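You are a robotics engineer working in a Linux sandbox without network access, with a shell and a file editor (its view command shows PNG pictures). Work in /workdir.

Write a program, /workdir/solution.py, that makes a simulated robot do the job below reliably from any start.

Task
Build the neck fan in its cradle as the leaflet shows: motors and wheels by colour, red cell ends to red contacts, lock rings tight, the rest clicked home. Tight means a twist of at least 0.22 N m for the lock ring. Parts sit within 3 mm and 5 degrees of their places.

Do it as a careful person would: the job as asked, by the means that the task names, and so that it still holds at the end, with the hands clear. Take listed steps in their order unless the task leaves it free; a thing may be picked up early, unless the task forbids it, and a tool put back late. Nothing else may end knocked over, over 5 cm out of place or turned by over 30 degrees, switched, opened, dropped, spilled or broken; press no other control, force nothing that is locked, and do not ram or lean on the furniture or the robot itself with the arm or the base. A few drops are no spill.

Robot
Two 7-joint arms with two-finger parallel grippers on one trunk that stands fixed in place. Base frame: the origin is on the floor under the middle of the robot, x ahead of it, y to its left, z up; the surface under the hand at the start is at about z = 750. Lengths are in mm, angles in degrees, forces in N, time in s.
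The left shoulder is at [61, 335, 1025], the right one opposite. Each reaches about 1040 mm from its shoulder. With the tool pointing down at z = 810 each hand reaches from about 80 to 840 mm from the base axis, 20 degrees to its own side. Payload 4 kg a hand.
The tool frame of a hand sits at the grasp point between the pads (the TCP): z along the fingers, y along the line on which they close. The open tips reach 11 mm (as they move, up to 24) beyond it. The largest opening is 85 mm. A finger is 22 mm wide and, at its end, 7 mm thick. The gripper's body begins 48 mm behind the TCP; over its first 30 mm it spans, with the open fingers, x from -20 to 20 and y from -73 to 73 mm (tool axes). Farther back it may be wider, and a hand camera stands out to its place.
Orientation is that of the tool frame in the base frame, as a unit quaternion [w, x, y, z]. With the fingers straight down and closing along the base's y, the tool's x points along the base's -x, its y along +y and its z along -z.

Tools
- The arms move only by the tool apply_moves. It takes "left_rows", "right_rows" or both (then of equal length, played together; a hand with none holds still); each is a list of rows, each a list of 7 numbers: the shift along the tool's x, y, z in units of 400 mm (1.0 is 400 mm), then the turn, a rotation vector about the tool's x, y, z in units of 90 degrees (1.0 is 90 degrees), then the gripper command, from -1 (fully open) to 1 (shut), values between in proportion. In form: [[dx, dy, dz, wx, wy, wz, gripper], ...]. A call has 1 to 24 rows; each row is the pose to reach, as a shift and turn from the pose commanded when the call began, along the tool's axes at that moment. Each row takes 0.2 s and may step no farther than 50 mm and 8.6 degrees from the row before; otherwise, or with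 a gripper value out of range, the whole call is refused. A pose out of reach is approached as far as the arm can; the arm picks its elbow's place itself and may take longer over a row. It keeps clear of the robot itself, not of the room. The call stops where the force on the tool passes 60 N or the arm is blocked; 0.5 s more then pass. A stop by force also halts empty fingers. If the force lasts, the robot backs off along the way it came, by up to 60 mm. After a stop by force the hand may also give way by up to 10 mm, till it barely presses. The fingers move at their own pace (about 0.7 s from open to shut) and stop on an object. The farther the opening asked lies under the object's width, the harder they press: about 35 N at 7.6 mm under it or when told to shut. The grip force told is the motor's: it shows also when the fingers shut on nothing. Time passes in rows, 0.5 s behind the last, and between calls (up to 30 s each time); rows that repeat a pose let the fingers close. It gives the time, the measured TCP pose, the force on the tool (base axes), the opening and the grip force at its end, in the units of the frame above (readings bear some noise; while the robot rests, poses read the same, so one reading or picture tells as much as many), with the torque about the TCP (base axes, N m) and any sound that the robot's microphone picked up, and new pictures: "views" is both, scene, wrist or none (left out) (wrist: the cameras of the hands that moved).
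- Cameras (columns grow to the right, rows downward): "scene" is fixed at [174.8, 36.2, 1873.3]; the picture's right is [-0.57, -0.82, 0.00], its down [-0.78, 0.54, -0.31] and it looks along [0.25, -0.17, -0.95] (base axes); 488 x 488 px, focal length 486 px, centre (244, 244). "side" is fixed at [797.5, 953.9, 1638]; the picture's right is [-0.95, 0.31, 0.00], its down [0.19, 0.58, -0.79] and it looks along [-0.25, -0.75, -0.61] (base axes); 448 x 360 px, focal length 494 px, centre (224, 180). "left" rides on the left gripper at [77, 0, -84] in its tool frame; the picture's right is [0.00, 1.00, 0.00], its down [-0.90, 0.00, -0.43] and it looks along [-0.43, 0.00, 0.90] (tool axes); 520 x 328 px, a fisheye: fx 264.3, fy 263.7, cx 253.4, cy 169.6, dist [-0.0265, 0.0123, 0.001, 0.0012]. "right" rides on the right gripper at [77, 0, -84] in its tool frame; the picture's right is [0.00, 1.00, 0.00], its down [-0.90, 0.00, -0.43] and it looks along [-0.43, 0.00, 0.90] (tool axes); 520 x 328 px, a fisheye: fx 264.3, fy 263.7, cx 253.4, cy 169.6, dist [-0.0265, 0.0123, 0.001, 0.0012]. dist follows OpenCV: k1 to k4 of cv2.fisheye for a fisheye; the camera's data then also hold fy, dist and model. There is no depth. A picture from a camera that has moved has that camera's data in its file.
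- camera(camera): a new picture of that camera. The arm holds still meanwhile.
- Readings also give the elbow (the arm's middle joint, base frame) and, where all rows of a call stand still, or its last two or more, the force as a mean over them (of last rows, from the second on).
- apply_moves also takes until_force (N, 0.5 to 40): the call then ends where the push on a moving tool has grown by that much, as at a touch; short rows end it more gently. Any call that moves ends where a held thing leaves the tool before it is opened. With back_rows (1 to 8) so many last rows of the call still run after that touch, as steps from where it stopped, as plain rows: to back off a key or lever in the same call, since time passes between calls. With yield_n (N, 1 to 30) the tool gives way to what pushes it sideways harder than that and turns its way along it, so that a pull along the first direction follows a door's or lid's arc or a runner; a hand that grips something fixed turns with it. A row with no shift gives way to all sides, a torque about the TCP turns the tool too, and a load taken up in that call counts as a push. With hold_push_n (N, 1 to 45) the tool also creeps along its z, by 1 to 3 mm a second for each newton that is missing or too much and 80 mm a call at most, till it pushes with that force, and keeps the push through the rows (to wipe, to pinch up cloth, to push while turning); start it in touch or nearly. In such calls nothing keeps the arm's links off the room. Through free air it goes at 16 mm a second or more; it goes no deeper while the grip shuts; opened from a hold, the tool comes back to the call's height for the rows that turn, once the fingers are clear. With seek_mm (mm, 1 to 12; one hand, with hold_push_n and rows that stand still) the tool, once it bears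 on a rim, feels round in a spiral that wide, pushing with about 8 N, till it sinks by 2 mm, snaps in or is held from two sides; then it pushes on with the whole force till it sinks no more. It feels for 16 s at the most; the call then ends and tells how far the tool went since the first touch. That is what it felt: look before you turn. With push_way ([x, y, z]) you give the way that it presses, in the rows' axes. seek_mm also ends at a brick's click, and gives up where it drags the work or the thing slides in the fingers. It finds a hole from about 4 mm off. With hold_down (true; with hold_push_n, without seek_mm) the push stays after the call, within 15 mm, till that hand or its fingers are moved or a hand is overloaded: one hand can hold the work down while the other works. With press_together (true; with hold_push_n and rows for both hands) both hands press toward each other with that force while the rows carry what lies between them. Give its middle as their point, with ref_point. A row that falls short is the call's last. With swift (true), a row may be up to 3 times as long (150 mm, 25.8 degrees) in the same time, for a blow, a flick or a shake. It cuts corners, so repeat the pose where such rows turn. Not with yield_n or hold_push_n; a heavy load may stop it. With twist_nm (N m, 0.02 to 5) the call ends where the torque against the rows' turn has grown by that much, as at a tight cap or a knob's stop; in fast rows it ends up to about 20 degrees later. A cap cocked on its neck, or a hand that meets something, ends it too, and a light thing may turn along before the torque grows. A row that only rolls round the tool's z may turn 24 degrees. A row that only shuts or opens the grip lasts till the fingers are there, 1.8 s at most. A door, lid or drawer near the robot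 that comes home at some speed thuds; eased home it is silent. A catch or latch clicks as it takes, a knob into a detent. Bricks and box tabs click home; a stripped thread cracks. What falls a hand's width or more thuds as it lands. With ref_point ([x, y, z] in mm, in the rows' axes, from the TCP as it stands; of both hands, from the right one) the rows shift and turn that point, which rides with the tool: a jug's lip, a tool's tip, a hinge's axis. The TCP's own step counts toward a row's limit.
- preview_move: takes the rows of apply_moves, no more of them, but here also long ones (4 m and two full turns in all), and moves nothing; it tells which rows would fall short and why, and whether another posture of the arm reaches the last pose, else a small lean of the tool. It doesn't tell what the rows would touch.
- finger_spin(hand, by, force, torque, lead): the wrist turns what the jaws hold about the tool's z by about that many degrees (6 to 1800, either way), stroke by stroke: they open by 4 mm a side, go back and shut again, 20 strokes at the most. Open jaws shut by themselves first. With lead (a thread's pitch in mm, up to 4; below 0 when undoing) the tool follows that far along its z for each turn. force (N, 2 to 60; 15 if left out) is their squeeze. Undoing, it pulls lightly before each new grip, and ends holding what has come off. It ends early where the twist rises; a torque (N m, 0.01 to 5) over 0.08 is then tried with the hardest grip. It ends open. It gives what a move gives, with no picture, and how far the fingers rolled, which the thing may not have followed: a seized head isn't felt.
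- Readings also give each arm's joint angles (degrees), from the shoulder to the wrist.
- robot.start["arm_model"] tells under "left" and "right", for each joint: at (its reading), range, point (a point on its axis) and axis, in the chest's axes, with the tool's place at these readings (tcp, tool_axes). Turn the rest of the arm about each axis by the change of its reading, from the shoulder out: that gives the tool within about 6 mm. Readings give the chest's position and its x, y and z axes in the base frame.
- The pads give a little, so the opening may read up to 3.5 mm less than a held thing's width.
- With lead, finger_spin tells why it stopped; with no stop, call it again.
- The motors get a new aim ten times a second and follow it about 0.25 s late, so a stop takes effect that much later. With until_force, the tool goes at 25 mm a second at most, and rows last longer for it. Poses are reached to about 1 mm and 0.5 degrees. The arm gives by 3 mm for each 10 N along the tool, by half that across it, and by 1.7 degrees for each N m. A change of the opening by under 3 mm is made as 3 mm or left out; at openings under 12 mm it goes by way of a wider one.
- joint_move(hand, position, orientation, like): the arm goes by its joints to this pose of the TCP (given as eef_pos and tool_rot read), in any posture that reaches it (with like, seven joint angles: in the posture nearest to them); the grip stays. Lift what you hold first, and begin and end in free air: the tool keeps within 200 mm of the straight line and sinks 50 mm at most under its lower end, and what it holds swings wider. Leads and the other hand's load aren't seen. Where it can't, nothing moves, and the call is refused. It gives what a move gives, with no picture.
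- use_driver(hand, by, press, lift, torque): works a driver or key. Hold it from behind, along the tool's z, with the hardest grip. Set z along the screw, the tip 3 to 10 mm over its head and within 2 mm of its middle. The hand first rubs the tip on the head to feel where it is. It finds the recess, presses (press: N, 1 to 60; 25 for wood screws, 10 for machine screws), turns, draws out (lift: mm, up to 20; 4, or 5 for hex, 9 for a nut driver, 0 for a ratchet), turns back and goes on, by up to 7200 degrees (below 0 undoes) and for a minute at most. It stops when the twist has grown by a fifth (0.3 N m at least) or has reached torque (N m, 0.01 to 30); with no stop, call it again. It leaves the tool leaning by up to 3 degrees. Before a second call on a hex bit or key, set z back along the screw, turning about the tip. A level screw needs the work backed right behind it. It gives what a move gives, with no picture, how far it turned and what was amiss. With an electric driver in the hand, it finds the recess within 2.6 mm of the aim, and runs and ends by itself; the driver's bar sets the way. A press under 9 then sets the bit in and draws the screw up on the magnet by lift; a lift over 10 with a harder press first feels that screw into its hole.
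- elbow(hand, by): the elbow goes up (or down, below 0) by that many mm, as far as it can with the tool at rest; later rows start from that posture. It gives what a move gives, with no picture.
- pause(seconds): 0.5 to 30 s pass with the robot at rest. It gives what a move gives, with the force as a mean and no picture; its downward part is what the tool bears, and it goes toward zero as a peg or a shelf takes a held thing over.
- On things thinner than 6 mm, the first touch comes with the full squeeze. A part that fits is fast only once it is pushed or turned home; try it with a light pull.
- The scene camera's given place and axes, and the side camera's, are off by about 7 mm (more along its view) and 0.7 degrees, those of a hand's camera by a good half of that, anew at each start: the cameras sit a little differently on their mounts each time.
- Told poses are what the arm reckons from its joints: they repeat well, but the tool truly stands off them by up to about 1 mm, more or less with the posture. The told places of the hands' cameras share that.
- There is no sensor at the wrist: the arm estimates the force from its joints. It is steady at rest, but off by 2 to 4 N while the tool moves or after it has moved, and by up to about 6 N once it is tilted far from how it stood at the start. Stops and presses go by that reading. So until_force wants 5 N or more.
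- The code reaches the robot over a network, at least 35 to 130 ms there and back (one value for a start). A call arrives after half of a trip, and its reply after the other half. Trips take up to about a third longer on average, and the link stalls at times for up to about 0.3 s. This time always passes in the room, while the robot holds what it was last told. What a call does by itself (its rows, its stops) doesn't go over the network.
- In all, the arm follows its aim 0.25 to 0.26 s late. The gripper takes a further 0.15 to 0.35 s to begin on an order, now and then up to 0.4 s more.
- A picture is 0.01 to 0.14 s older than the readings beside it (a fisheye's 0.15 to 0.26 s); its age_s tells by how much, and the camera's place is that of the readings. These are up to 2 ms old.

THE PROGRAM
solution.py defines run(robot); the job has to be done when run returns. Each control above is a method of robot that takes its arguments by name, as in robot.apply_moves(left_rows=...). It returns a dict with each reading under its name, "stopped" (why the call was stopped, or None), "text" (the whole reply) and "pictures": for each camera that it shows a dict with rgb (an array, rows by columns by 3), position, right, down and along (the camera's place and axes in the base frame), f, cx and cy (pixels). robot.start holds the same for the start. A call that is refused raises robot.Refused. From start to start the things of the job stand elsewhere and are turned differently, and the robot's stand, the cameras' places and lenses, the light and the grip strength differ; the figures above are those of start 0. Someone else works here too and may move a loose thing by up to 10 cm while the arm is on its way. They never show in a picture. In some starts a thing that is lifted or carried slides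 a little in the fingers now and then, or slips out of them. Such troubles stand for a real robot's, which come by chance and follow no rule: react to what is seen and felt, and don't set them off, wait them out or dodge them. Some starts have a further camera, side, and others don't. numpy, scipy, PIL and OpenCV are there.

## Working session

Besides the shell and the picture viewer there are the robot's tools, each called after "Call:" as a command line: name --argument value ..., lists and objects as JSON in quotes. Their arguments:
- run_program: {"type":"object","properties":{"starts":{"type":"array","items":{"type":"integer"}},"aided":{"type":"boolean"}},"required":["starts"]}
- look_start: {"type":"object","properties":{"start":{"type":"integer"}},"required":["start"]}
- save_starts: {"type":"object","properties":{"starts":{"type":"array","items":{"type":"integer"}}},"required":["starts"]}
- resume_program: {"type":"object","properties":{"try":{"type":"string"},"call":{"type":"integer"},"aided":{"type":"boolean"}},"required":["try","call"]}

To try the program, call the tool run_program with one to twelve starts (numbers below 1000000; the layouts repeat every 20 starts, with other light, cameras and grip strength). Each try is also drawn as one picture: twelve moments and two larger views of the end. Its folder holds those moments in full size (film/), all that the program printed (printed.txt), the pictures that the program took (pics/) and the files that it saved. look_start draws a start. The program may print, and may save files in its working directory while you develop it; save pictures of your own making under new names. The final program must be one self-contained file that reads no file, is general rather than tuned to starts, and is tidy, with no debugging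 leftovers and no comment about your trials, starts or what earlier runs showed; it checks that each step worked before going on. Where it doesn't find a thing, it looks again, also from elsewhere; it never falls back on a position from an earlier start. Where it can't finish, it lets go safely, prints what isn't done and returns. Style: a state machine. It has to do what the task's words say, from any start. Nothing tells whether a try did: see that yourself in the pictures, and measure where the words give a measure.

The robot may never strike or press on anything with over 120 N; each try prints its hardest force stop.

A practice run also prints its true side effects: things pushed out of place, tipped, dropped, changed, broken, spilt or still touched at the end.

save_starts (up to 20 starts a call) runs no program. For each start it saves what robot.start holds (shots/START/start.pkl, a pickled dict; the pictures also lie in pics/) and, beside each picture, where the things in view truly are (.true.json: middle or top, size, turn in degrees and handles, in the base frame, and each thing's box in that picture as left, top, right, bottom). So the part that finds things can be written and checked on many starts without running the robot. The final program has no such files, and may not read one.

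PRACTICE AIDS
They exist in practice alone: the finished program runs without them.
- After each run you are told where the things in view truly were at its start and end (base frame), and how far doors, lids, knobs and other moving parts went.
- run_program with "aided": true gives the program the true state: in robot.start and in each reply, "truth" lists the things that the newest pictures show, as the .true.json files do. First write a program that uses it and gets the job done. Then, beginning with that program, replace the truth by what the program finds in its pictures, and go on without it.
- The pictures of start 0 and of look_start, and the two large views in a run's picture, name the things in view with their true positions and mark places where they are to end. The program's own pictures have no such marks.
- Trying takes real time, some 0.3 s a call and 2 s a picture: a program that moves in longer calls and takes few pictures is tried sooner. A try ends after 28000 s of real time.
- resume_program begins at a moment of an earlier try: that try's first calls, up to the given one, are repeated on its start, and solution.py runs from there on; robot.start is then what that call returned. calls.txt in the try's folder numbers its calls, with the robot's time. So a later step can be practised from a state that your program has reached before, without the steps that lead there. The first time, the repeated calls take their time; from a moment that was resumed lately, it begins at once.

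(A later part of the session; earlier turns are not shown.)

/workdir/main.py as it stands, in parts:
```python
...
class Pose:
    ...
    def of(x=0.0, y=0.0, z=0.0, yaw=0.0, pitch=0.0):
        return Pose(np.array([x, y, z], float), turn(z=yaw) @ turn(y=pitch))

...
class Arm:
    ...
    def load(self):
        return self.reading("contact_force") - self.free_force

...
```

```bash
cd /workdir && cat src/d_arm.py src/e_plan.py
```

```text
# ---------------------------------------------------------------- moving

FULL_OPENING = 85.0
WRIST_LENGTH = 309.5
WRIST_RANGE = (258.0, 710.0)    # from the shoulder
STIFFNESS = 2.0                 # N per mm that the hand is sent into what it touches
TOUCH_FORCE = 7.0


class Dropped(Exception):
    """The held part has left the fingers."""


class Link:
    """The robot's controls, its newest readings and the count of clicks that it has heard."""

    def __init__(self, robot):
        self.robot, self.readings, self.clicks = robot, robot.start, 0

    def call(self, control, **arguments):
        reply = getattr(self.robot, control)(**arguments)
        if "left_eef_pos" in reply:
            self.readings = reply
        for sounds in re.findall(r"^heard:(.*)$", reply["text"], re.MULTILINE):
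            self.clicks += sounds.count("snap") + sounds.count("click") - sounds.count("pop")
        if "left the tool" in (reply["stopped"] or ""):
            raise Dropped
        return reply


class Arm:
    def __init__(self, link, side):
        self.link, self.side = link, side
        self.sign = 1 if side == "left" else -1
        self.shoulder = np.array([60.0, 330.0 * self.sign, 1025.0])
        self.mount = CAMERA_IN_HAND
        self.band = None        # the band's pose as this arm reckons it
        self.gap = FULL_OPENING
        self.free_force = np.zeros(3)

    def reading(self, name):
        return np.array(self.link.readings[f"{self.side}_{name}"], float)

    @property
    def pose(self):
        tool_axes = Rotation.from_quat(np.roll(self.reading("tool_rot"), -1)).as_matrix()
        return Pose(self.reading("eef_pos"), tool_axes @ TOOL_IN_HAND)

    @property
    def opening(self):
        return float(self.reading("opening"))

    @property
    def load(self):
        return self.reading("contact_force") - self.free_force

    def bearing(self, point):
        return math.degrees(math.atan2(point[1] - self.shoulder[1], point[0] - self.shoulder[0]))

    def twist(self, pose):
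        """The hand's turn against the arm: 180 in mid range, the last joint's limits near 0 and 360."""
        return (pose.yaw - self.bearing(pose.at)) % 360

    def stretch(self, pose):
        return np.linalg.norm(pose(WRIST_LENGTH * UP) - self.shoulder)

    def leaning(self, pose):
        """The pose, leant as little as brings the wrist into the arm's range."""
        wrist = pose(WRIST_LENGTH * UP) - self.shoulder
        out = math.hypot(wrist[0], wrist[1])
        near, far = (math.sqrt(max(limit ** 2 - wrist[2] ** 2, 0)) for limit in WRIST_RANGE)
        lean = math.degrees(math.asin(np.clip((np.clip(out, near, far) - out) / WRIST_LENGTH, -0.7, 0.7)))
        return Pose(pose.at, turn(*(lean * np.cross(UP, wrist) / out)) @ pose.axes)

    def play(self, poses, **options):
        """One call of rows. They are reckoned from the measured pose, which makes up for its lag."""
        start, grip = self.pose.inverse, 1 - 2 * self.gap / FULL_OPENING
        rows = [[*map(float, TOOL_IN_HAND @ step.at / 400), *map(float, TOOL_IN_HAND @ rotation_vector(step.axes) / 90),
                 grip] for step in (start @ pose for pose in poses)]
        return self.link.call("apply_moves", **{f"{self.side}_rows": rows}, views="none", **options)

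    def move(self, target, hold=0, **options):
        """Goes straight to a pose, turning the way that keeps the last joint in range. True if it was stopped."""
        while True:
            start = self.pose
            twist = 180 - self.sign * self.reading("joint angles")[6]
            yaws = np.array([self.bearing(start.at) + twist, self.bearing(target.at) + self.twist(target)])
            yaws[0] += wrap(start.yaw - yaws[0])
            tilts = [rotation_vector(pose.axes @ turn(z=-pose.yaw)) for pose in (start, target)]
            angle = abs(yaws[1] - yaws[0]) + np.linalg.norm(tilts[1] - tilts[0])
            count = math.ceil(max(np.linalg.norm(target.at - start.at) / 42, angle / 8, 1))
            poses = [Pose(start.at + share * (target.at - start.at),
                          turn(*(tilts[0] + share * (tilts[1] - tilts[0]))) @ turn(z=yaws[0] + share * (yaws[1] - yaws[0])))
                     for share in np.arange(1, min(count, 20) + 1) / count]
            if self.play(poses + poses[-1:] * hold, **options)["stopped"]:
                return True
            if count <= 20:
                return False

    def shift(self, shift, **options):
        return self.move(self.pose.shifted(shift), **options)

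    def set_gap(self, gap):
        if gap != self.gap:
            self.gap = gap
            self.play([self.pose])

    def look(self):
        return View(self, self.link.call("camera", camera=self.side)["pictures"][self.side])

    def lower(self, target):
        """Goes down to a pose. True if it bears on something before it is there."""
        for _ in range(5):
            self.free_force = self.reading("contact_force")
            if not self.move(target, until_force=TOUCH_FORCE):
                return False
            height = self.pose.at[2]
            self.shift(-2.0 * UP)
            if height - self.pose.at[2] < 0.7:
                self.shift(1.5 * UP)
                return True
        return False

    def descend(self, target, stages=(9.0, 4.0, 0.0)):
        """Comes down in stages, each of which corrects the drift of the one before."""
        return any(self.lower(target.shifted(above * UP)) for above in stages
                   if target.at[2] + above < self.pose.at[2] - 1 or not above)

    def press(self, force):
        """Pushes down until a click is heard or the force is reached, giving way sideways."""
        clicks = self.link.clicks
        for _ in range(12):
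            if self.load[2] > force or self.link.clicks > clicks:
                break
            self.shift(np.append(np.clip(0.12 * self.load[:2], -0.8, 0.8), -2.5))
        self.ease()

    def ease(self):
        """Takes the push off without lifting."""
        for _ in range(3):
            if self.load[2] < 4:
                break
            self.shift(min(self.load[2] - 2, 20) / (STIFFNESS + 0.3) * UP)

    def seek(self, radius, force):
        """Feels round on a rim until the hand sinks, then pushes."""
        self.play([self.pose] * 3, hold_push_n=force, seek_mm=radius)
        self.ease()

    def stir(self, radius):
        """Rubs round in a widening spiral with a light push."""
        start = self.pose
        radii = np.append(np.minimum(np.arange(1, 19) * 0.6, radius), (radius / 2, 0))
        angles = np.arange(len(radii)) * np.pi / 4
        self.play([start.shifted((r * np.cos(a), r * np.sin(a), -1.5)) for r, a in zip(radii, angles)])


# ---------------------------------------------------------------- planning

HAND_OUTLINE = np.array([(x, side * y, 70) for x, y in ((-100, 30), (-20, 73), (20, 73), (62, 30)) for side in (-1, 1)])
FINGER_HALF_WIDTH = 11.0
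APPROACH_PLAY = 14.0
RELAY_COST = 40.0


@dataclass(eq=False)
class Move:
    """A way to bring a part to its seat, or to a free place on the table if `seat` is None."""
    cost: float
    arm: Arm
    part: Part
    grasp_yaw: float        # of the hand against the part
    goal: Pose              # of the part; in the band's frame if it goes to a seat
    seat: Seat = None


class Room:
    """Where the table is bare, and where big things such as the leaflet stand on it."""
    STEP = 6.0

    def __init__(self, views, band):
        tops = [TopView(view, WORK_AREA, self.STEP) for view in views]
        self.places = tops[0].places
        self.bare = np.max([np.nan_to_num(top.layer("table", TABLE_Z)) for top in tops], axis=0) > 0.5
        local = band.inverse(np.dstack([self.places, np.zeros(self.bare.shape)]))
        covered = ~self.bare & ~within(PLATE.size, local[..., 0], local[..., 1], 15)
        big = cv2.morphologyEx(covered.astype(np.uint8), cv2.MORPH_OPEN, np.ones((12, 12), np.uint8))
        self.clearance = self.spread(big == 0) - self.spread(big > 0)

    def spread(self, mask):
        return self.STEP * cv2.distanceTransform(mask.astype(np.uint8), cv2.DIST_L2, 5)

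    def crowding(self, hand):
        """Grows as the hand comes near to a big thing or over it."""
        cells = ((hand(HAND_OUTLINE)[:, :2] - self.places[0, 0]) / self.STEP).round().astype(int)
        rows, columns = np.clip(cells, 0, np.array(self.bare.shape) - 1).T
        return np.sum(np.maximum(20 - self.clearance[rows, columns], 0)) / 15

    def free_place(self, arms):
        """The place in reach of both arms that has most bare table round it, and how much that is."""
        room = self.spread(self.bare)
        for arm in arms:
            away = np.linalg.norm(self.places - arm.shoulder[:2], axis=2)
            room[(away < 290) | (away > 640)] = 0
        return self.places.reshape(-1, 2)[room.argmax()], room.max()


def grasp_pose(arm, kind, pose, grasp_yaw):
    """The hand's pose for gripping a part."""
    height = kind.grip_z + finger_reach(kind.width)
    hand = arm.leaning(Pose.of(*pose(height * UP), pose.yaw + grasp_yaw))
    corner = FINGER_HALF_WIDTH * abs(hand.axes[2, 0])
    return Pose(pose((kind.grip_z + corner) * UP) + finger_reach(kind.width) * hand.axes[:, 2], hand.axes)


def in_hand(hand, pose, grasp_yaw):
    """The part's pose in the hand once the fingers have centred and squared it."""
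    x, _, z = hand.inverse(pose.at)
    up = hand.axes.T @ pose.axes[:, 2]
    return held_pose((x, 0.0, z, math.degrees(math.atan2(up[0], up[2]))), grasp_yaw)


def held_pose(values, grasp_yaw):
    return Pose.of(*values[:3], pitch=values[3]) @ Pose.of(yaw=-grasp_yaw)


def posture_cost(arm, hand, room):
    twist = arm.twist(hand)
    outward = (180 - twist) * arm.sign      # turning this way swings the elbow out to the side
    if not -135 < outward < (135 if arm.side == "left" else 108) or arm.stretch(hand) > WRIST_RANGE[1] + 8:
        return math.inf
    return (outward / 80) ** 4 + (outward / 120) ** 2 + 2 * ramp(arm.stretch(hand), 620, 720) + room.crowding(hand)


def grasp_cost(arm, part, hand, room, others):
    lean_x, lean_y = np.degrees(hand.axes[2, :2])
    if math.hypot(lean_x, lean_y) > 9:
        return math.inf
    inner = part.kind.width / 2
    fingers = hand(at_height(grid((-13, 0, 13), np.outer((-1, 1), inner + np.array([4, 11, 18])).ravel()), 0.0))
    obstacles = [(other.pose, other.kind.body.solids[0].size) for other in others if other is not part]
    clutter = sum(within(size, *pose.inverse(fingers)[:, :2].T, margin).sum()
                  for pose, size in obstacles + [(arm.band, PLATE.size)] for margin in (2, 8))
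    return posture_cost(arm, hand, room) + (lean_x / 3) ** 2 + (lean_y / 1.5) ** 2 + clutter


def turns_of(kind):
    """The turns of a part about its upright axis that leave it as it is."""
    return np.arange(0.0, 360.0, kind.period or 15.0)


def grasps(arm, part, room, others):
    """Cost, turn against the part and the part's pose in the hand, for each way of gripping it."""
    found = []
    for grasp_yaw in (0.0, 180.0) if part.kind.period else turns_of(part.kind):
        hand = grasp_pose(arm, part.kind, part.pose, grasp_yaw)
        cost = grasp_cost(arm, part, hand, room, others)
        if cost < math.inf:
            found.append((cost, grasp_yaw, in_hand(hand, part.pose, grasp_yaw)))
    return sorted(found, key=lambda grasp: grasp[0])[:2]


def best_move(arms, part, seat, room, others):
    """The easiest way for one arm to bring a part to its seat; None if there is none."""
    moves = []
    for arm in arms:
        for (cost, grasp_yaw, held), yaw in itertools.product(grasps(arm, part, room, others), turns_of(part.kind)):
            goal = seat.pose @ Pose.of(yaw=yaw)
            hand = arm.band @ goal @ held.inverse
            outlook = distance((hand @ arm.mount).at, arm.band.at) / 100
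            moves.append(Move(cost + posture_cost(arm, hand, room) + outlook, arm, part, grasp_yaw, goal, seat))
    return min((move for move in moves if move.cost < math.inf), key=lambda move: move.cost, default=None)


def best_relay(arms, part, seat, place, room, others):
    """The easiest way to lay a part down at a place from which it can be brought to its seat."""
    moves = []
    for yaw in np.arange(0.0, 360.0, 20.0):
        goal = Pose.of(*place, TABLE_Z, yaw)
        onward = best_move(arms, replace(part, pose=goal), seat, room, [])
        for arm in arms if onward else ():
            for cost, grasp_yaw, held in grasps(arm, part, room, others):
                cost += posture_cost(arm, goal @ held.inverse, room) + onward.cost
                moves.append(Move(cost, arm, part, grasp_yaw, goal))
    return min((move for move in moves if move.cost < math.inf), key=lambda move: move.cost, default=None)
```

```bash
cd /workdir && cat src/f_machine.py
```

```text
# ---------------------------------------------------------------- the state machine

TRAVEL_Z = 850.0
LOOK_OUT_Z = 1010.0
SURVEY_Z = 1040.0
RING_TORQUE = 0.45      # N m; twice what counts as tight
RING_PITCH = 2.5
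GOOD_FIT = 0.3
MOST_TRIES = 8


class State(Enum):
    LOCATE = auto()
    SURVEY = auto()
    PLAN = auto()
    INSPECT = auto()
    SEARCH = auto()
    GRASP = auto()
    CARRY = auto()
    SET_DOWN = auto()
    ALIGN = auto()
    INSERT = auto()
    SCREW = auto()
    CHECK = auto()
    TAKE_OUT = auto()
    FINISH = auto()
    DONE = auto()


class Builder:
    """Each state is a method of the same name that returns the next state."""

    def __init__(self, robot):
        self.link = Link(robot)
        self.arms = [Arm(self.link, side) for side in ("left", "right")]
        self.steps = [list(step) for step in STEPS]
        self.filled, self.parts, self.parked = [], [], set()
        self.room = self.move = self.held = None
        self.calibrated = False
        self.tries = self.surveys = 0

    def run(self):
        state = State.LOCATE
        while state is not State.DONE:
            try:
                state = getattr(self, state.name.lower())()
            except Dropped:
                state = self.after_drop(state)
            except self.link.robot.Refused as refusal:
                print(f"A move was refused: {refusal}")
                state = State.DONE if state is State.FINISH else State.FINISH
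        missing = [str(seat) for step in self.steps for seat in step]
        print("Not done: " + ", ".join(missing) if missing else "The neck fan is built.")

    # -- getting about

    def travel(self, arm, target, height=TRAVEL_Z, hold=0):
        """Goes up, across and down to a pose; beside the leaflet it keeps to the robot's side of it."""
        front = arm.band.at[0] + 80
        start = arm.pose
        height = max(height, min(start.at[2], target.at[2]))
        stops = [Pose(np.array([min(pose.at[0], front), pose.at[1], max(pose.at[2], height)]), pose.axes)
                 for pose in (start, target)]
        if start.at[2] < height - 3:
            arm.shift((height - start.at[2]) * UP)
        if distance(start.at, target.at) > 130:
            for stop, end in zip(stops, (start, target)):
                if distance(stop.at, end.at) > 15:
                    arm.move(stop)
        if target.at[2] < height - 3:
            arm.move(target.shifted((height - target.at[2]) * UP))
        arm.move(target, hold)

    def park(self, arm):
        if arm not in self.parked:
            side = arm.band.at[1] + (540 if arm.side == "left" else -430)
            place = (340.0, arm.sign * max(arm.sign * side, 330.0), LOOK_OUT_Z)
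            self.travel(arm, Pose.of(*place, arm.bearing(place) + 180), TRAVEL_Z + 40)
            self.parked.add(arm)

    def take_up(self, arm):
        """Makes this the working arm and gets the other out of its way."""
        for other in self.arms:
            if other is not arm:
                self.park(other)
        self.parked.discard(arm)

    def look_from(self, arm, hand):
        self.travel(arm, arm.leaning(hand), hold=2)
        return arm.look()

    def look_over(self, arm, point):
        """A picture of a wide patch of the table round a point."""
        self.take_up(arm)
        arm.gap = FULL_OPENING
        return self.look_from(arm, Pose.of(point[0], point[1], LOOK_OUT_Z + 30, arm.bearing(point) + 180))

    # -- measuring

    def fit_mount(self, arm, views, body, reaches):
        """Fits the band's pose and the seat of the arm's camera together."""
        def poses(values):
            return (Pose.of(*values[:2], PLATE_Z, values[2]),
                    Pose(CAMERA_IN_HAND.at + values[3:6], CAMERA_IN_HAND.axes @ turn(*values[6:])))

        def place(view, values):
            band, mount = poses(values)
            return (view.hand @ mount).inverse @ band

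        guess = [*arm.band.at[:2], arm.band.yaw, *(arm.mount.at - CAMERA_IN_HAND.at),
                 *rotation_vector(CAMERA_IN_HAND.axes.T @ arm.mount.axes)]
        values, quality = fit_edges(views, body, place, guess, [8, 8, 3, 3, 3, 3, 0.4, 0.4, 0.4], reaches)
        arm.band, arm.mount = poses(values)
        return quality

    def calibrate(self, arm, views):
        """Looks at the cradle with the hand turned to several sides."""
        self.fit_mount(arm, views, Body(PLATE), (10, 6, 4))
        views = views[:2]
        for twist in (180, 135, 95, 225, 262):
            centre = arm.band((0.0, 0.0, 0.0))
            views.append(self.look_from(arm, Pose.of(*centre[:2], PLATE_Z + 125, arm.bearing(centre) + twist)))
            self.fit_mount(arm, views, Body(*CRADLE), (7, 4, 3))
        return self.fit_mount(arm, views, Body(*CRADLE, *BAND), (3, 2, 2))

    def fit_part(self, part, views):
        """Refines the pose of a part that lies on the table; a cell may also lie on its rest."""
        def place(view, values):
            return view.camera.inverse @ Pose.of(*values)

        loose = 1.0 if part.kind is CELL else 0.002
        guess = [*part.pose.at, part.pose.yaw, part.pose.pitch]
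        spread = [4, 4, 3 * loose, 6 if part.kind.period else 0.01, 5 * loose]
        values, quality = fit_edges(views, part.kind.body, place, guess, spread, (7, 4, 3, 2, 2))
        return Pose.of(*values), quality

    def fit_held(self, view):
        """Measures the part in the hand, where it may have slid since it was gripped."""
        move = self.move

        def place(view, values):
            return view.arm.mount.inverse @ held_pose(values, move.grasp_yaw)

        def fit(guess, spread, reaches):
            return fit_edges([view], move.part.kind.body, place, guess, spread, reaches)

        known = np.array([*self.held.at, (self.held @ Pose.of(yaw=move.grasp_yaw)).pitch])
        firm = fit(known, (1.0, 0.5, 0.05, 0.1), (3, 2, 2))
        slid = max((fit(known + (x, 0, z, 0), (2.5, 0.4, 2.5, 4), (5, 3, 2, 2))
                    for x, z in ((0, 0), (0, -4), (0, -8), (-4, 0), (4, 0), (-4, -4), (4, -4))), key=lambda fit: fit[1])
        values, quality = slid if slid[1] > firm[1] + 0.08 else firm
        return held_pose(values, move.grasp_yaw), quality

    def fit_band(self, arm, view):
        """Measures the band near the seat in hand, as it has some play in its cradle."""
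        def place(view, values):
            return view.camera.inverse @ Pose.of(*values[:2], PLATE_Z, values[2])

        solids = BAND + [solid for seat in self.filled for solid in seat.solids]
        body = Body(*solids, *(replace(solid, shows="") for solid in CRADLE))
        values, quality = fit_edges([view], body, place, [*arm.band.at[:2], arm.band.yaw], (1.5, 1.5, 0.15), (4, 3, 2, 2))
        return Pose.of(*values[:2], PLATE_Z, values[2]) if quality > GOOD_FIT else arm.band

    def loose_parts(self, view, centre, radius):
        """The parts that a picture shows round a point, outside the cradle and the leaflet."""
        area = (max(centre[0] - radius, WORK_AREA[0]), min(centre[0] + radius, WORK_AREA[1]),
                centre[1] - radius, centre[1] + radius)
        return [part for part in spot_parts(view, area)
                if not within(PLATE.size, *view.arm.band.inverse(part.pose.at)[:2])]

    def note_parts(self, sightings):
        """Keeps the best sightings of each kind, as many as there are seats left for it."""
        seats = [seat for step in self.steps for seat in step]
        sightings = distinct(sightings)
        self.parts = [part for kind in KINDS for part in
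                      [part for part in sightings if part.kind is kind][:sum(seat.kind is kind for seat in seats)]]

    # -- the states

    def locate(self):
        """Finds the cradle, in the first pictures or else in new ones."""
        def views():
            yield from (View(arm, self.link.readings["pictures"][arm.side]) for arm in self.arms)
            for x, arm in itertools.product((480.0, 600.0, 360.0), self.arms):
                arm.move(Pose.of(x, 200.0 * arm.sign, SURVEY_Z + 50, 180), hold=2)
                yield arm.look()

        for view in views():
            for _, pose in TopView(view, WORK_AREA, 4.0).match(BAND_PROBES, 360.0, PLATE_Z, 0.6)[:1]:
                for arm in self.arms:
                    arm.band = pose
                return State.SURVEY
        print("The cradle is not to be seen.")
        return State.DONE

    def survey(self):
        """Looks over the whole table; a later survey does so from other places."""
        if self.surveys == 4:
            return State.FINISH
        offset = (0.0, 45.0, -40.0, 20.0)[self.surveys]
        self.surveys += 1
        views = []
        for arm in self.arms:
            self.take_up(arm)
            arm.gap = FULL_OPENING
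            stops = [(x - abs(offset) / 2, arm.band.at[1] + arm.sign * (y - offset), SURVEY_Z, 180, pitch)
                     for y, order in ((390, 1), (130, -1)) for x, pitch in ((370, 0), (500, 0), (600, 15))[::order]]
            seen = [self.look_from(arm, Pose.of(*stop)) for stop in stops]
            views += seen
            if not self.calibrated and self.calibrate(arm, [seen[4], seen[3], seen[5]]) < GOOD_FIT:
                return State.SURVEY
        self.calibrated = True
        self.room = Room(views, self.arms[0].band)
        self.note_parts([part for view in views for part in self.loose_parts(view, view.hand.at, 300)])
        return State.PLAN

    def plan(self):
        """Chooses part, arm and grip for a seat of the first step that isn't done."""
        if not self.steps or self.tries >= MOST_TRIES:
            return State.FINISH
        self.tries += 1
        seats = self.steps[0]
        moves = {(seat, part): best_move(self.arms, part, seat, self.room, self.parts)
                 for seat in seats for part in self.parts if part.kind is seat.kind}
        costs = {match: move.cost if move else RELAY_COST for match, move in moves.items()}
        choices = [choice for choice in itertools.combinations(moves, len(seats))
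                   if all(len(set(column)) == len(seats) for column in zip(*choice))]
        if not choices:
            return State.SURVEY
        seat, part = min(min(choices, key=lambda choice: sum(map(costs.get, choice))), key=costs.get)
        self.move = moves[seat, part] or self.plan_relay(part, seat)
        return State.INSPECT if self.move else State.FINISH

    def plan_relay(self, part, seat):
        """For a part that no arm can both reach and seat: a way to lay it down between the arms."""
        arm = min(self.arms, key=lambda arm: distance(arm.shoulder, part.pose.at))
        between = (340.0, 0.0)
        place, _ = Room([self.look_over(arm, between)], arm.band).free_place(self.arms)
        return best_relay(self.arms, part, seat, place, self.room, self.parts)

    def inspect(self):
        """Looks at the part from close by, and again from just over it."""
        move = self.move
        arm, part = move.arm, move.part
        self.take_up(arm)
        arm.gap = FULL_OPENING
        over = Pose.of(*part.pose.at[:2], TRAVEL_Z, part.pose.yaw + move.grasp_yaw)
        view = self.look_from(arm, over @ Pose.of(x=38))
        sightings = [seen for seen in distinct(self.loose_parts(view, part.pose.at, 110)) if seen.kind is part.kind]
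        if not sightings:
            return State.SEARCH
        seen = min(sightings, key=lambda seen: distance(seen.pose.at, part.pose.at))
        turned = wrap(seen.pose.yaw - part.pose.yaw, part.kind.period) if part.kind.period else 0.0
        moved = distance(seen.pose.at, part.pose.at)
        part.pose = Pose.of(*seen.pose.at, part.pose.yaw + turned)
        part.pose, _ = self.fit_part(part, [view])
        if moved > 20 or abs(turned) > 20:
            return State.PLAN

        arm.gap = part.kind.width + APPROACH_PLAY
        hover = part.kind.body.height - part.kind.grip_z + 14
        arm.move(grasp_pose(arm, part.kind, part.pose, move.grasp_yaw).shifted(hover * UP), hold=3)
        close = arm.look()
        pose, quality = self.fit_part(part, [close])
        if quality < GOOD_FIT or distance(pose.at, part.pose.at) > 4:
            return State.SEARCH
        part.pose, _ = self.fit_part(part, [view, close])
        return State.GRASP

    def search(self):
        """Looks from higher up for a part that isn't where it was."""
        part = self.move.part
        self.parts.remove(part)
        for seen in distinct(self.loose_parts(self.look_over(self.move.arm, part.pose.at), part.pose.at, 230)):
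            known = any(distance(seen.pose.at, other.pose.at) < 25 for other in self.parts)
            if seen.kind is part.kind and seen.score > 0.6 and not known:
                self.parts.append(seen)
                return State.PLAN
        return State.SURVEY

    def grasp(self):
        move = self.move
        arm, part = move.arm, move.part
        hand = grasp_pose(arm, part.kind, part.pose, move.grasp_yaw)
        if arm.descend(hand, stages=(6.0, 0.0)):
            arm.shift(1.5 * UP)
        if arm.pose.at[2] < hand.at[2] + 4:
            arm.set_gap(0.0)
            if -3.5 < arm.opening - part.kind.width < 2.5:
                self.held = in_hand(arm.pose, part.pose, move.grasp_yaw)
                return State.CARRY
            arm.set_gap(part.kind.width + APPROACH_PLAY)
        return State.INSPECT if self.count_try() else State.FINISH

    def count_try(self):
        self.tries += 1
        return self.tries < MOST_TRIES

    def carry(self):
        """Brings the part over its goal, no higher than it takes to clear the band."""
        move = self.move
        goal = move.arm.band @ move.goal if move.seat else move.goal
        highest = max(solid.top for solid in BAND + [solid for seat in self.filled for solid in seat.solids])
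        over = goal.shifted((PLATE_Z + highest + 14 - goal.at[2]) * UP) @ self.held.inverse
        self.travel(move.arm, over, over.at[2], hold=3)
        return State.ALIGN if move.seat else State.SET_DOWN

    def set_down(self):
        move = self.move
        move.arm.lower((move.goal @ self.held.inverse).shifted(-3 * UP))
        move.part.pose = move.goal
        self.let_go(APPROACH_PLAY)
        return State.PLAN

    def let_go(self, play):
        self.move.arm.set_gap(self.move.part.kind.width + play)
        self.held = None

    def align(self):
        """Measures the held part and its seat in one picture."""
        arm = self.move.arm
        view = arm.look()
        self.held, _ = self.fit_held(view)
        view.hide((view.hand @ self.held)(self.move.part.kind.body.hull))
        arm.band = self.fit_band(arm, view)
        return State.INSERT

    def insert(self):
        """Lowers the part into its seat and pushes it home."""
        move = self.move
        arm, kind = move.arm, move.part.kind
        home = arm.band @ move.goal @ self.held.inverse
        self.link.clicks = 0
        if not arm.descend(home.shifted((kind.rim + 2) * UP)):
            arm.lower(home.shifted(-5 * UP))
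        if kind not in (RED_WHEEL, BLUE_WHEEL):     # a wheel would pivot in the fingers and wedge
            if arm.pose.at[2] - home.at[2] > kind.rests + 1.8:
                arm.seek(4, 10)
            if kind.push and self.link.clicks < 1:
                arm.press(kind.push)
        if kind is RING:
            return State.SCREW
        self.let_go(kind.play)
        return State.CHECK

    def screw(self):
        """Turns the lock ring down until the twist rises."""
        move = self.move
        arm = move.arm
        upright = Pose.of(*(arm.band @ move.goal).at[:2], arm.pose.at[2], arm.pose.yaw)
        if np.degrees(np.linalg.norm(arm.pose.axes[:2, 2])) > 1.5:
            self.let_go(RING.play)
            arm.move(upright)
        self.held = None
        for _ in range(2):
            reply = self.link.call("finger_spin", hand=arm.side, by=900, torque=RING_TORQUE, lead=RING_PITCH)
            if "twist" in reply["text"]:
                self.link.clicks = 1
                break
        arm.gap = 0.0
        self.let_go(RING.play)
        return State.CHECK

    def check(self):
        """Feels the part's height with the fingertips, and presses it home if it hasn't clicked yet."""
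        move = self.move
        arm, kind = move.arm, move.part.kind
        home = self.link.clicks >= 1
        if kind.feel_gap is not None:
            top = (arm.band @ move.goal)((kind.body.height + finger_reach(kind.feel_gap)) * UP)
            top = Pose.of(*top, arm.pose.yaw)

            def excess():
                arm.lower(top.shifted(-4 * UP))
                return arm.pose.at[2] - top.at[2]

            arm.shift((top.at[2] + 16 - arm.pose.at[2]) * UP)
            arm.set_gap(kind.feel_gap)
            arm.move(top.shifted(11 * UP))
            proud = excess()
            for radius in (3.5, 4.5, 5.5) if kind is not RING else ():
                if proud > kind.rests + 1.5:
                    arm.stir(radius)
                    arm.move(top.shifted((proud + 2) * UP))
                    proud = excess()
            if kind.push and self.link.clicks < 1 and proud < kind.rests + 1.5:
                arm.press(kind.push + 4)
                proud = arm.pose.at[2] - top.at[2]
            home = abs(proud) < 1.8 and (self.link.clicks >= 1 or kind is GRILLE or (kind.push and proud < 0.2))
        arm.shift((TRAVEL_Z + 10 - arm.pose.at[2]) * UP)
        if not home:
            return State.TAKE_OUT if self.count_try() else State.FINISH
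        self.filled.append(move.seat)
        self.parts.remove(move.part)
        self.steps = [rest for step in self.steps if (rest := [seat for seat in step if seat is not move.seat])]
        self.tries = 0
        return State.PLAN

    def take_out(self):
        """Grips a part again that hasn't gone home, to set it in anew."""
        return State.FINISH

    def after_drop(self, state):
        """Picks up the thread after the part has left the fingers."""
        move = self.move
        self.let_go(move.part.kind.play)
        if state is State.INSERT:
            return State.CHECK
        move.part.pose = Pose.of(*move.arm.pose.at[:2], TABLE_Z, move.part.pose.yaw)
        return State.SEARCH

    def finish(self):
        """Lays down what is still held and takes both hands away."""
        if self.held is not None:
            self.move.arm.lower(self.move.arm.pose.shifted(-90 * UP))
            self.let_go(self.move.part.kind.play)
        for arm in sorted(self.arms, key=lambda arm: arm.pose.at[2]):
            self.park(arm)
        return State.DONE


def run(robot):
    Builder(robot).run()
```

```bash
cd /workdir && cat dev.py build.sh mos.py; ls runs; ls runs/018_start19 | head -20; sed -n '110,175p' runs/018_start19/trace.txt | cut -c1-200
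```

```text
"""dev wrapper: logs states, fits and truth to trace.txt / log.pkl (keeps the tool reply short)"""
import sys,pickle,time,traceback,importlib,numpy as np
sys.path.insert(0,'/workdir')
import main as M
NM={'red wheel':'red blower wheel','blue wheel':'blue blower wheel','cell':'battery cell'}
OUT=[];LOG=[];ST={'truth':[],'t0':time.time()}
def say(*a): OUT.append(' '.join(str(np.round(x,2).tolist()) if isinstance(x,(np.ndarray,np.floating)) else (f'{x:.2f}' if isinstance(x,float) else str(x)) for x in a))
def things(r):
    t=r.get('truth'); return (t['things'] if isinstance(t,dict) else t) or []
def near(name,p):
    c=[t for t in ST['truth'] if t['name']==NM.get(name,name)]
    if not c: return ''
    t=min(c,key=lambda t:np.linalg.norm(np.array(t['centre'])-p)); return f"TRUE {t['centre']} y{t['yaw']} t{t['tilt']} z{t['foot_top_z']}"
def hook(cls,name,after):
    f=getattr(cls,name)
    def g(s,*a,**k):
        r=f(s,*a,**k); after(s,r,*a,**k); return r
    setattr(cls,name,g)
def pp(p): return np.array([*p.at,p.yaw,p.pitch])
def install(robot):
    call=M.Link.call
    def logged(s,control,**kw):
        try: r=getattr(s.robot,control)(**kw)
        except Exception as e: say('   EXC',control,e); raise
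        if 'left_eef_pos' in r and things(r) is not None: pass
        if things(r): ST['truth']=things(r)
        LOG.append((control,kw,r,r if 'left_eef_pos' in r else s.readings))
        ex=[l[:110] for l in r['text'].split('\n') if l.startswith(('heard','stopped','fingers rolled','the left tool','the right tool')) or 'reach' in l]
        ex=[l for l in ex if not('until_force' in kw and l.startswith('stopped') and 'push' in l)]
        if ex: say('     #%d'%len(LOG),*ex)
        class R:
            pass
        rr=R(); setattr(rr,control,lambda **k:r); real=s.robot; s.robot=rr
        try: return call(s,control,**kw)
        finally: s.robot=real
    M.Link.call=logged
    B=M.Builder
    for st in M.State:
        n=st.name.lower()
        if hasattr(B,n):
            def mk(n,f):
                def g(s):
                    say(f"{n} #{len(LOG)} t={s.link.readings['time_s']:.0f}"); ST['snap'].append((n,len(LOG)))
                    r=f(s)
                    if n=='plan' and r is M.State.INSPECT:
                        m=s.move; say('== ',m.seat or 'RELAY '+m.part.kind.name,m.arm.side,'cost',float(m.cost),'from',pp(m.part.pose)[:4].round(),'gy',m.grasp_yaw,'goal',pp(m.goal).round())
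                    if n=='survey': say('  parts',' | '.join(f"{p.kind.name} {p.pose.at[0]:.0f},{p.pose.at[1]:.0f} {p.score:.2f}" for p in s.parts))
                    if n=='grasp': say('  opening',s.move.arm.opening,'held',pp(s.held) if s.held else None)
                    return r
                return g
            setattr(B,n,mk(n,getattr(B,n)))
    ST['snap']=[]
    hook(B,'calibrate',lambda s,r,arm,v:say('  calib',arm.side,'q',r,'band',pp(arm.band)[[0,1,3]],'mount',arm.mount.at-M.CAMERA_IN_HAND.at,M.rotation_vector(M.CAMERA_IN_HAND.axes.T@arm.mount.axes)))
    hook(B,'fit_part',lambda s,r,p,v:say('  fit',len(v),pp(r[0]),'q',r[1],near(p.kind.name,r[0].at) if len(v)==2 or r[1]<.3 else ''))
    def fh(s,r,v):
        w=v.hand@r[0]; say('  held',pp(r[0]),'q',r[1],'world',w.at,near(s.move.part.kind.name,w.at))
    hook(B,'fit_held',fh)
    hook(B,'fit_band',lambda s,r,arm,v:say('  band',pp(r)[[0,1,3]],'same' if r is arm.band else ''))
    def rel(arm):
        b=ST['b']; m=b.move
        if not m or not m.seat or ST['snap'][-1][0] not in('insert','check','take_out','screw'): return arm.pose.at
        g=arm.band@m.goal
        if b.held is not None: return (arm.pose@b.held).at-g.at
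        return arm.pose.at-g((m.part.kind.body.height+M.finger_reach(arm.gap))*M.UP)
    hook(M.Arm,'lower',lambda s,r,t:say('    touch',rel(s)) if r else None)
    hook(M.Arm,'descend',lambda s,r,t,**k:say('    descended err',s.pose.at-t.at))
    ease=M.Arm.ease
    def e2(s): say('    pushed',rel(s),'load',s.load,'clicks',s.link.clicks); ease(s)
    M.Arm.ease=e2
    hook(M.Arm,'stir',lambda s,r,*a:say('    stir',*a))
    hook(M.Arm,'seek',lambda s,r,*a:say('    seek done'))
def run(robot):
    importlib.reload(M); OUT.clear(); LOG.clear(); install(robot); b=ST['b']=M.Builder(robot); c0=time.process_time()
    try: b.run()
    except Exception: say(traceback.format_exc()); print(traceback.format_exc()[-600:])
    finally:
        say('cpu',time.process_time()-c0)
        open('trace.txt','w').write('\n'.join(OUT)+'\n'); pickle.dump((robot.start,LOG),open('log.pkl','wb'))
#!/bin/sh
cd /workdir && cat src/[a-z]_*.py > main.py
import sys,cv2,numpy as np,glob
# mos.py out cols scale files...
out,cols,sc=sys.argv[1],int(sys.argv[2]),float(sys.argv[3])
crop=None; fs=sys.argv[4:]
if fs[0].startswith('crop='): crop=[int(x) for x in fs[0][5:].split(',')]; fs=fs[1:]
ims=[]
for f in fs:
    im=cv2.imread(f)
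    if crop: im=im[crop[1]:crop[3],crop[0]:crop[2]]
    im=cv2.resize(im,None,fx=sc,fy=sc,interpolation=cv2.INTER_CUBIC if sc>1 else cv2.INTER_AREA)
    cv2.putText(im,f.split('/')[-1][:-4],(3,12),0,0.45,(0,255,255),1)
    ims.append(im)
H=max(i.shape[0] for i in ims);W=max(i.shape[1] for i in ims)
rows=-(-len(ims)//cols)
M=np.zeros((rows*H,cols*W,3),np.uint8)
for k,i in enumerate(ims): M[k//cols*H:k//cols*H+i.shape[0],k%cols*W:k%cols*W+i.shape[1]]=i
cv2.imwrite(out,M)
002_start1
003_start0
004_start0
005_start4
006_start4
007_start4
008_start4
009_start4
010_start4
011_start4
012_start19
013_start19
014_start19
015_start19
016_start19
018_start19
calls.txt
film
film.png
log.pkl
pics
printed.txt
solution.py
trace.txt
  fit 1 [475.85, 269.86, 750.0, 0.0, 0.0] q 0.59 
  fit 1 [476.54, 269.49, 750.0, -0.0, 0.0] q 0.53 
  fit 2 [476.05, 269.82, 750.0, -0.0, 0.0] q 0.51 TRUE [476.0, 270.0, 759.0] y68.0 t180 z[750.0, 768.0]
grasp #188 t=233
    descended err [-0.05, 0.68, 0.54]
  opening 57.20 held None
inspect #192 t=238
  fit 1 [476.46, 271.87, 750.0, 0.0, 0.0] q 0.54 
  fit 1 [474.4, 272.29, 750.0, -0.0, 0.0] q 0.48 
  fit 2 [476.76, 271.76, 750.0, -0.0, 0.0] q 0.49 TRUE [476.0, 272.0, 759.0] y68.0 t180 z[750.0, 768.0]
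grasp #197 t=242
    descended err [0.44, 0.24, -0.36]
  opening 57.20 held None
inspect #201 t=248
  fit 1 [473.03, 272.51, 750.0, -0.0, 0.0] q 0.47 
  fit 1 [474.08, 272.66, 750.0, -0.0, 0.0] q 0.52 
  fit 2 [473.51, 272.08, 750.0, -0.0, 0.0] q 0.47 TRUE [476.0, 272.0, 759.0] y68.0 t180 z[750.0, 768.0]
grasp #206 t=253
    descended err [0.19, 0.42, 0.34]
  opening 57.20 held None
inspect #210 t=258
  fit 1 [476.5, 271.69, 750.0, 0.0, 0.0] q 0.63 
  fit 1 [477.37, 271.45, 750.0, -0.0, 0.0] q 0.52 
  fit 2 [476.69, 271.62, 750.0, -0.0, 0.0] q 0.54 TRUE [476.0, 272.0, 759.0] y68.0 t180 z[750.0, 768.0]
grasp #215 t=262
    descended err [0.01, -0.02, 0.84]
  opening 57.20 held None
inspect #219 t=268
  fit 1 [474.41, 273.1, 750.0, 0.0, -0.0] q 0.61 
  fit 1 [473.93, 271.91, 750.0, 0.0, -0.0] q 0.50 
  fit 2 [474.55, 272.95, 750.0, 0.0, -0.0] q 0.50 TRUE [476.0, 271.0, 759.0] y68.0 t180 z[750.0, 768.0]
grasp #224 t=273
    descended err [0.65, -0.65, 0.14]
  opening 57.20 held None
inspect #228 t=278
  fit 1 [476.66, 271.75, 750.0, 0.0, 0.0] q 0.64 
  fit 1 [477.04, 271.75, 750.0, 0.0, 0.0] q 0.48 
  fit 2 [476.8, 271.8, 750.0, 0.0, 0.0] q 0.55 TRUE [476.0, 272.0, 759.0] y68.0 t180 z[750.0, 768.0]
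grasp #233 t=283
    descended err [0.3, 0.1, -0.36]
  opening 57.20 held None
finish #237 t=288
cpu 12.83
```

```bash
cd /workdir && sed -n '1,110p' runs/018_start19/trace.txt | grep -v 'force on the tool changed' | cut -c1-190; cat runs/018_start19/printed.txt | cut -c1-200 | head
```

```text
locate #0 t=0
survey #0 t=0
  calib left q 0.77 band [549.9, 20.97, -0.08] mount [3.7, 0.39, -0.16] [0.18, 0.26, 0.36]
  calib right q 0.83 band [549.44, 20.65, 0.07] mount [1.55, 1.44, -2.98] [-0.01, 0.14, -0.18]
  parts red motor 302,-95 0.98 | blue motor 361,116 0.98 | red wheel 376,-156 1.00 | blue wheel 391,238 1.00 | intake grille 383,-267 1.00 | intake grille 469,404 1.00 | lock ring 623,298 1.
plan #49 t=70
==  red motor (red side) right cost 0.47 from [302.0, -95.0, 750.0, -0.0] gy 225.0 goal [-68.0, -96.0, 11.0, -0.0, -0.0]
inspect #49 t=70
  fit 1 [301.12, -97.28, 750.0, 0.0, 0.0] q 0.61 
  fit 1 [301.07, -97.76, 750.0, 0.0, 0.0] q 0.65 
  fit 2 [301.1, -97.55, 750.0, 0.0, 0.0] q 0.64 TRUE [302.0, -97.0, 761.0] y-18.0 t0 z[750.0, 771.0]
grasp #53 t=83
    descended err [0.6, -0.15, -0.17]
  opening 14.80 held [0.18, 0.0, -38.2, 135.0, -0.07]
carry #56 t=86
align #58 t=89
  held [0.12, -0.05, -38.2, 135.0, -0.07] q 0.92 world [481.82, -73.96, 799.3] TRUE [482.0, -74.0, 810.0] y-17.0 t1 z[799.0, 821.0]
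  band [549.15, 20.67, 0.06] 
insert #59 t=89
    descended err [0.29, 0.2, 0.1]
    touch [0.47, 0.58, 0.9]
     #71 heard: snap
    pushed [0.98, 0.87, -0.4] load [-2.6, -1.6, 14.8] clicks 1
check #74 t=104
    touch [0.45, -0.0, -0.64]
plan #81 t=111
==  blue motor (blue side) right cost 1.24 from [361.0, 116.0, 750.0, -0.0] gy 240.0 goal [68.0, -96.0, 11.0, -0.0, -0.0]
inspect #81 t=111
search #83 t=113
plan #85 t=116
==  blue motor (blue side) right cost 1.24 from [363.0, 120.0, 750.0, -0.0] gy 240.0 goal [68.0, -96.0, 11.0, -0.0, -0.0]
inspect #85 t=116
  fit 1 [360.7, 116.35, 750.0, 0.0, 0.0] q 0.76 
  fit 1 [361.1, 116.68, 750.0, 0.0, 0.0] q 0.70 
  fit 2 [360.88, 116.46, 750.0, 0.0, 0.0] q 0.72 TRUE [362.0, 117.0, 761.0] y-22.0 t0 z[750.0, 771.0]
grasp #89 t=120
    descended err [1.22, 0.24, 0.53]
  opening 14.80 held [0.41, 0.0, -38.8, 120.0, 0.02]
carry #92 t=124
align #94 t=128
  held [-0.01, -0.07, -38.8, 120.0, 0.02] q 0.81 world [618.43, -73.77, 803.9] TRUE [619.0, -74.0, 815.0] y-22.0 t1 z[804.0, 825.0]
  band [549.4, 20.88, 0.07] 
insert #95 t=128
    descended err [-0.66, -1.1, -0.1]
    touch [0.49, 0.21, 1.3]
     #106 heard: snap
    pushed [0.8, 0.23, -0.6] load [-4.1, -2.0, 17.8] clicks 1
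check #109 t=141
plan #114 t=146
==  red wheel (red side) right cost 0.47 from [376.0, -156.0, 750.0, -0.0] gy 210.0 goal [-68.0, -96.0, 17.0, 15.0, -0.0]
inspect #114 t=146
  fit 1 [375.09, -154.58, 750.0, -0.0, -0.0] q 0.88 
  fit 1 [375.27, -154.49, 750.0, 0.0, -0.0] q 0.75 
  fit 2 [375.13, -154.56, 750.0, -0.0, -0.0] q 0.81 TRUE [376.0, -155.0, 761.0] y168.0 t0 z[750.0, 772.0]
grasp #118 t=151
    descended err [-0.03, -0.24, 0.06]
  opening 23.60 held [0.04, 0.0, -36.3, 150.0, -0.29]
carry #121 t=155
align #123 t=158
  held [-0.37, -0.12, -36.3, 150.0, -0.3] q 0.83 world [482.17, -74.36, 804.9] TRUE [483.0, -75.0, 816.0] y-177.0 t0 z[805.0, 827.0]
  band [549.14, 20.78, 0.11] 
insert #124 t=158
    descended err [0.41, 0.14, -0.1]
    touch [0.3, 0.81, 1.2]
check #131 t=165
    touch [0.48, 0.45, 0.76]
     #142 heard: snap
    pushed [0.58, 0.25, -0.74] load [-4.1, -2.1, 22.4] clicks 1
plan #145 t=178
==  blue wheel (blue side) right cost 2.06 from [391.0, 238.0, 750.0, -0.0] gy 240.0 goal [68.0, -96.0, 17.0, -0.0, -0.0]
inspect #145 t=178
  fit 1 [391.12, 236.59, 750.0, -0.0, -0.0] q 0.80 
  fit 1 [390.94, 236.21, 750.0, -0.0, -0.0] q 0.72 
  fit 2 [391.06, 236.45, 750.0, -0.0, -0.0] q 0.75 TRUE [391.0, 236.0, 761.0] y-63.0 t0 z[750.0, 772.0]
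grasp #149 t=183
    descended err [0.24, 0.05, -0.54]
  opening 23.60 held [0.19, 0.0, -36.6, 120.0, 0.1]
carry #152 t=186
align #154 t=191
  held [0.17, -0.11, -36.6, 120.0, 0.09] q 0.75 world [617.32, -75.03, 809.8] TRUE [618.0, -75.0, 821.0] y-63.0 t0 z[810.0, 832.0]
  band [548.98, 20.32, 0.26] 
insert #155 t=191
    descended err [0.36, 0.88, -0.1]
    touch [0.24, 0.01, 0.4]
check #162 t=198
    touch [0.18, 0.26, -0.24]
plan #169 t=206
==  intake grille (red side) left cost 1.19 from [469.0, 404.0, 750.0, -0.0] gy 195.0 goal [-68.0, -96.0, 25.0, -15.0, -0.0]
inspect #169 t=206
  fit 1 [467.38, 404.37, 750.0, -0.0, 0.0] q 0.92 
  fit 1 [467.35, 404.39, 750.0, -0.0, 0.0] q 0.91 
  fit 2 [467.37, 404.38, 750.0, -0.0, 0.0] q 0.91 TRUE [467.0, 404.0, 759.0] y-57.0 t0 z[750.0, 768.0]
grasp #175 t=215
    descended err [-0.07, -0.18, 0.44]
  opening 42.00 held [0.26, 0.0, -31.7, 165.0, 0.14]
carry #178 t=220
     #180 stopped in row 8 (left hand): the held thing left the tool; the commanded pose is now the measured one
search #181 t=224
plan #184 t=228
==  intake grille (red side) left cost 1.19 from [474.0, 272.0, 750.0, -0.0] gy 165.0 goal [-68.0, -96.0, 25.0, 15.0, -0.0]
inspect #184 t=228
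  fit 1 [475.85, 269.86, 750.0, 0.0, 0.0] q 0.59 
Not done: intake grille (red side), intake grille (blue side), lock ring (red side), lock ring (blue side), cell (red side), cell (blue side), arm cover (red side), arm cover (blue side), switch board
```

```bash
cd /workdir && python -c "
import pickle
s,L=pickle.load(open('runs/018_start19/log.pkl','rb'))
for i in range(172,186):
    c,kw,r,rd=L[i]
    print(i+1,c,{k:(len(v) if isinstance(v,list) else v) for k,v in kw.items()},rd['left_eef_pos'],rd['left_opening'],rd['left_grip_force'],r.get('stopped'))
for i in range(len(L)):
    if L[i][2].get('stopped') and 'left the' in L[i][2]['stopped']: print(L[i][2]['text'][:1500])
" | cut -c1-250
```

```text
173 camera {'camera': 'left'} [431.8, 394.4, 849.5] 85.1 0.0 None
174 apply_moves {'left_rows': 5, 'views': 'none'} [467.6, 404.7, 804.3] 57.2 0.0 None
175 camera {'camera': 'left'} [467.6, 404.7, 804.3] 57.2 0.0 None
176 apply_moves {'left_rows': 1, 'views': 'none', 'until_force': 7.0} [467.2, 404.3, 787.0] 57.2 0.0 None
177 apply_moves {'left_rows': 1, 'views': 'none', 'until_force': 7.0} [467.3, 404.2, 781.7] 57.2 0.1 None
178 apply_moves {'left_rows': 1, 'views': 'none'} [467.6, 404.2, 781.7] 42.0 35.5 None
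179 apply_moves {'left_rows': 2, 'views': 'none'} [467.4, 403.8, 841.9] 42.0 35.4 None
180 apply_moves {'left_rows': 15, 'views': 'none'} [477.1, 103.5, 843.9] 14.4 2.2 stopped in row 8 (left hand): the held thing left the tool; the commanded pose is now the measured one
181 apply_moves {'left_rows': 1, 'views': 'none'} [476.9, 103.5, 844.1] 53.2 0.2 None
182 apply_moves {'left_rows': 1, 'views': 'none'} [476.9, 103.5, 849.6] 85.1 0.1 None
183 apply_moves {'left_rows': 7, 'views': 'none'} [476.7, 103.3, 1040.4] 85.1 0.1 None
184 camera {'camera': 'left'} [476.7, 103.3, 1040.4] 85.1 0.1 None
185 apply_moves {'left_rows': 9, 'views': 'none'} [438.0, 282.6, 850.1] 85.1 0.0 None
186 camera {'camera': 'left'} [438.0, 282.6, 850.1] 85.1 0.0 None
time_s: 222.8
left_eef_pos: [477.1, 103.5, 843.9]
left_tool_rot: [0.0, 0.999, 0.051, 0.001]
left_contact_force: [-1.2, -1.6, 0.7]
left_ft_torque: [0.2, -0.16, 0.0]
left_opening: 14.4
left_grip_force: 2.2
left_joint angles: [32.9, 35.4, 6.9, 97.7, -5.4, 47.1, -29.4]
left_elbow: [268.0, 202.0, 1367.0]
right_eef_pos: [340.3, -410.0, 1009.2]
right_tool_rot: [-0.001, 0.991, -0.137, 0.002]
right_contact_force: [2.3, -0.2, 2.1]
right_ft_torque: [-0.03, 0.37, 0.25]
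right_opening: 0.0
right_grip_force: 26.6
right_joint angles: [-29.2, 0.8, -13.1, 113.1, 0.1, 66.0, 0.3]
right_elbow: [61.0, -337.2, 1445.9]
left joints allow a turn about the tool's z of: [260.0, -190.0]
chest position: [0.0, -0.1, 1024.9]
chest axes: [[1.0, -0.0001, -0.0001], [0.0001, 1.0, 0.0], [0.0001, 0.0, 1.0]]
stopped in row 8 (left hand): the held thing left the tool; the commanded pose is now the measured one
```

```bash
cd /workdir && python - <<'E'
import re
s=open('dev.py').read()
s=s.replace("ex=[l for l in ex if not('until_force' in kw and l.startswith('stopped') and 'push' in l)]","ex=[l for l in ex if 'as much as was asked' not in l and 'force on the tool changed' not in l]")
open('dev.py','w').write(s)
s=open('src/f_machine.py').read()
s=s.replace("over @ Pose.of(x=38)","over @ Pose.of(x=10)")
open('src/f_machine.py','w').write(s)
E
./build.sh
```

```text
(no output)
```

Call:
run_program --starts '[2]' --aided true

```text
start 2: the program ran to its end; ended at 522 s after 330 calls; force stops 0; side effects: none; picture: runs/019_start2/film.png
truly, at the start (base frame, mm): intake grille middle [585.0, -379.0, 759.0], turned -20.0 degrees; intake grille middle [774.0, 272.0, 759.0], turned 125.0 degrees; red motor middle [331.0, 8.0, 761.0], turned -52.0 degrees; blue motor middle [657.0, 172.0, 761.0], turned 79.0 degrees; red blower wheel middle [318.0, -92.0, 761.0], turned 39.0 degrees; blue blower wheel middle [413.0, 336.0, 761.0], turned 147.0 degrees; lock ring middle [500.0, -286.0, 758.0], turned -15.0 degrees; lock ring middle [642.0, 400.0, 758.0], turned -79.0 degrees; battery cell middle [545.0, -171.0, 763.0], turned -91.0 degrees; battery cell middle [600.0, 252.0, 759.0], turned -143.0 degrees; arm cover middle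 [387.0, -471.0, 759.0], turned 58.0 degrees; arm cover middle [363.0, 88.0, 759.0], turned 173.0 degrees; switch board middle [361.0, 196.0, 764.0], turned 40.0 degrees; switch cover middle [360.0, -317.0, 759.0], turned 95.0 degrees; cell rest middle [560.0, 215.0, 754.0], turned 0.0 degrees; cell rest middle [545.0, -171.0, 754.0], turned -1.0 degrees
truly, at the end (base frame, mm): intake grille middle [618.0, -76.0, 792.0], turned 54.0 degrees; intake grille middle [482.0, -75.0, 792.0], turned 79.0 degrees; red motor middle [482.0, -76.0, 780.0], turned -52.0 degrees; blue motor middle [618.0, -76.0, 780.0], turned 4.0 degrees; red blower wheel middle [482.0, -76.0, 786.0], turned 39.0 degrees; blue blower wheel middle [618.0, -76.0, 786.0], turned 147.0 degrees; lock ring middle [618.0, -76.0, 787.0], turned 49.0 degrees; lock ring middle [482.0, -76.0, 787.0], turned -92.0 degrees; battery cell middle [486.0, -10.0, 782.0], turned -5.0 degrees; battery cell middle [600.0, 252.0, 759.0], turned -143.0 degrees; arm cover middle [387.0, -471.0, 759.0], turned 58.0 degrees; arm cover middle [363.0, 88.0, 759.0], turned 173.0 degrees; switch board middle [361.0, 196.0, 764.0], turned 40.0 degrees; switch cover middle [360.0, -317.0, 759.0], turned 95.0 degrees; cell rest middle [545.0, -171.0, 754.0], turned -1.0 degrees
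Not done: cell (red side), cell (blue side), arm cover (red side), arm cover (blue side), switch board (nape), switch cover (nape)
```

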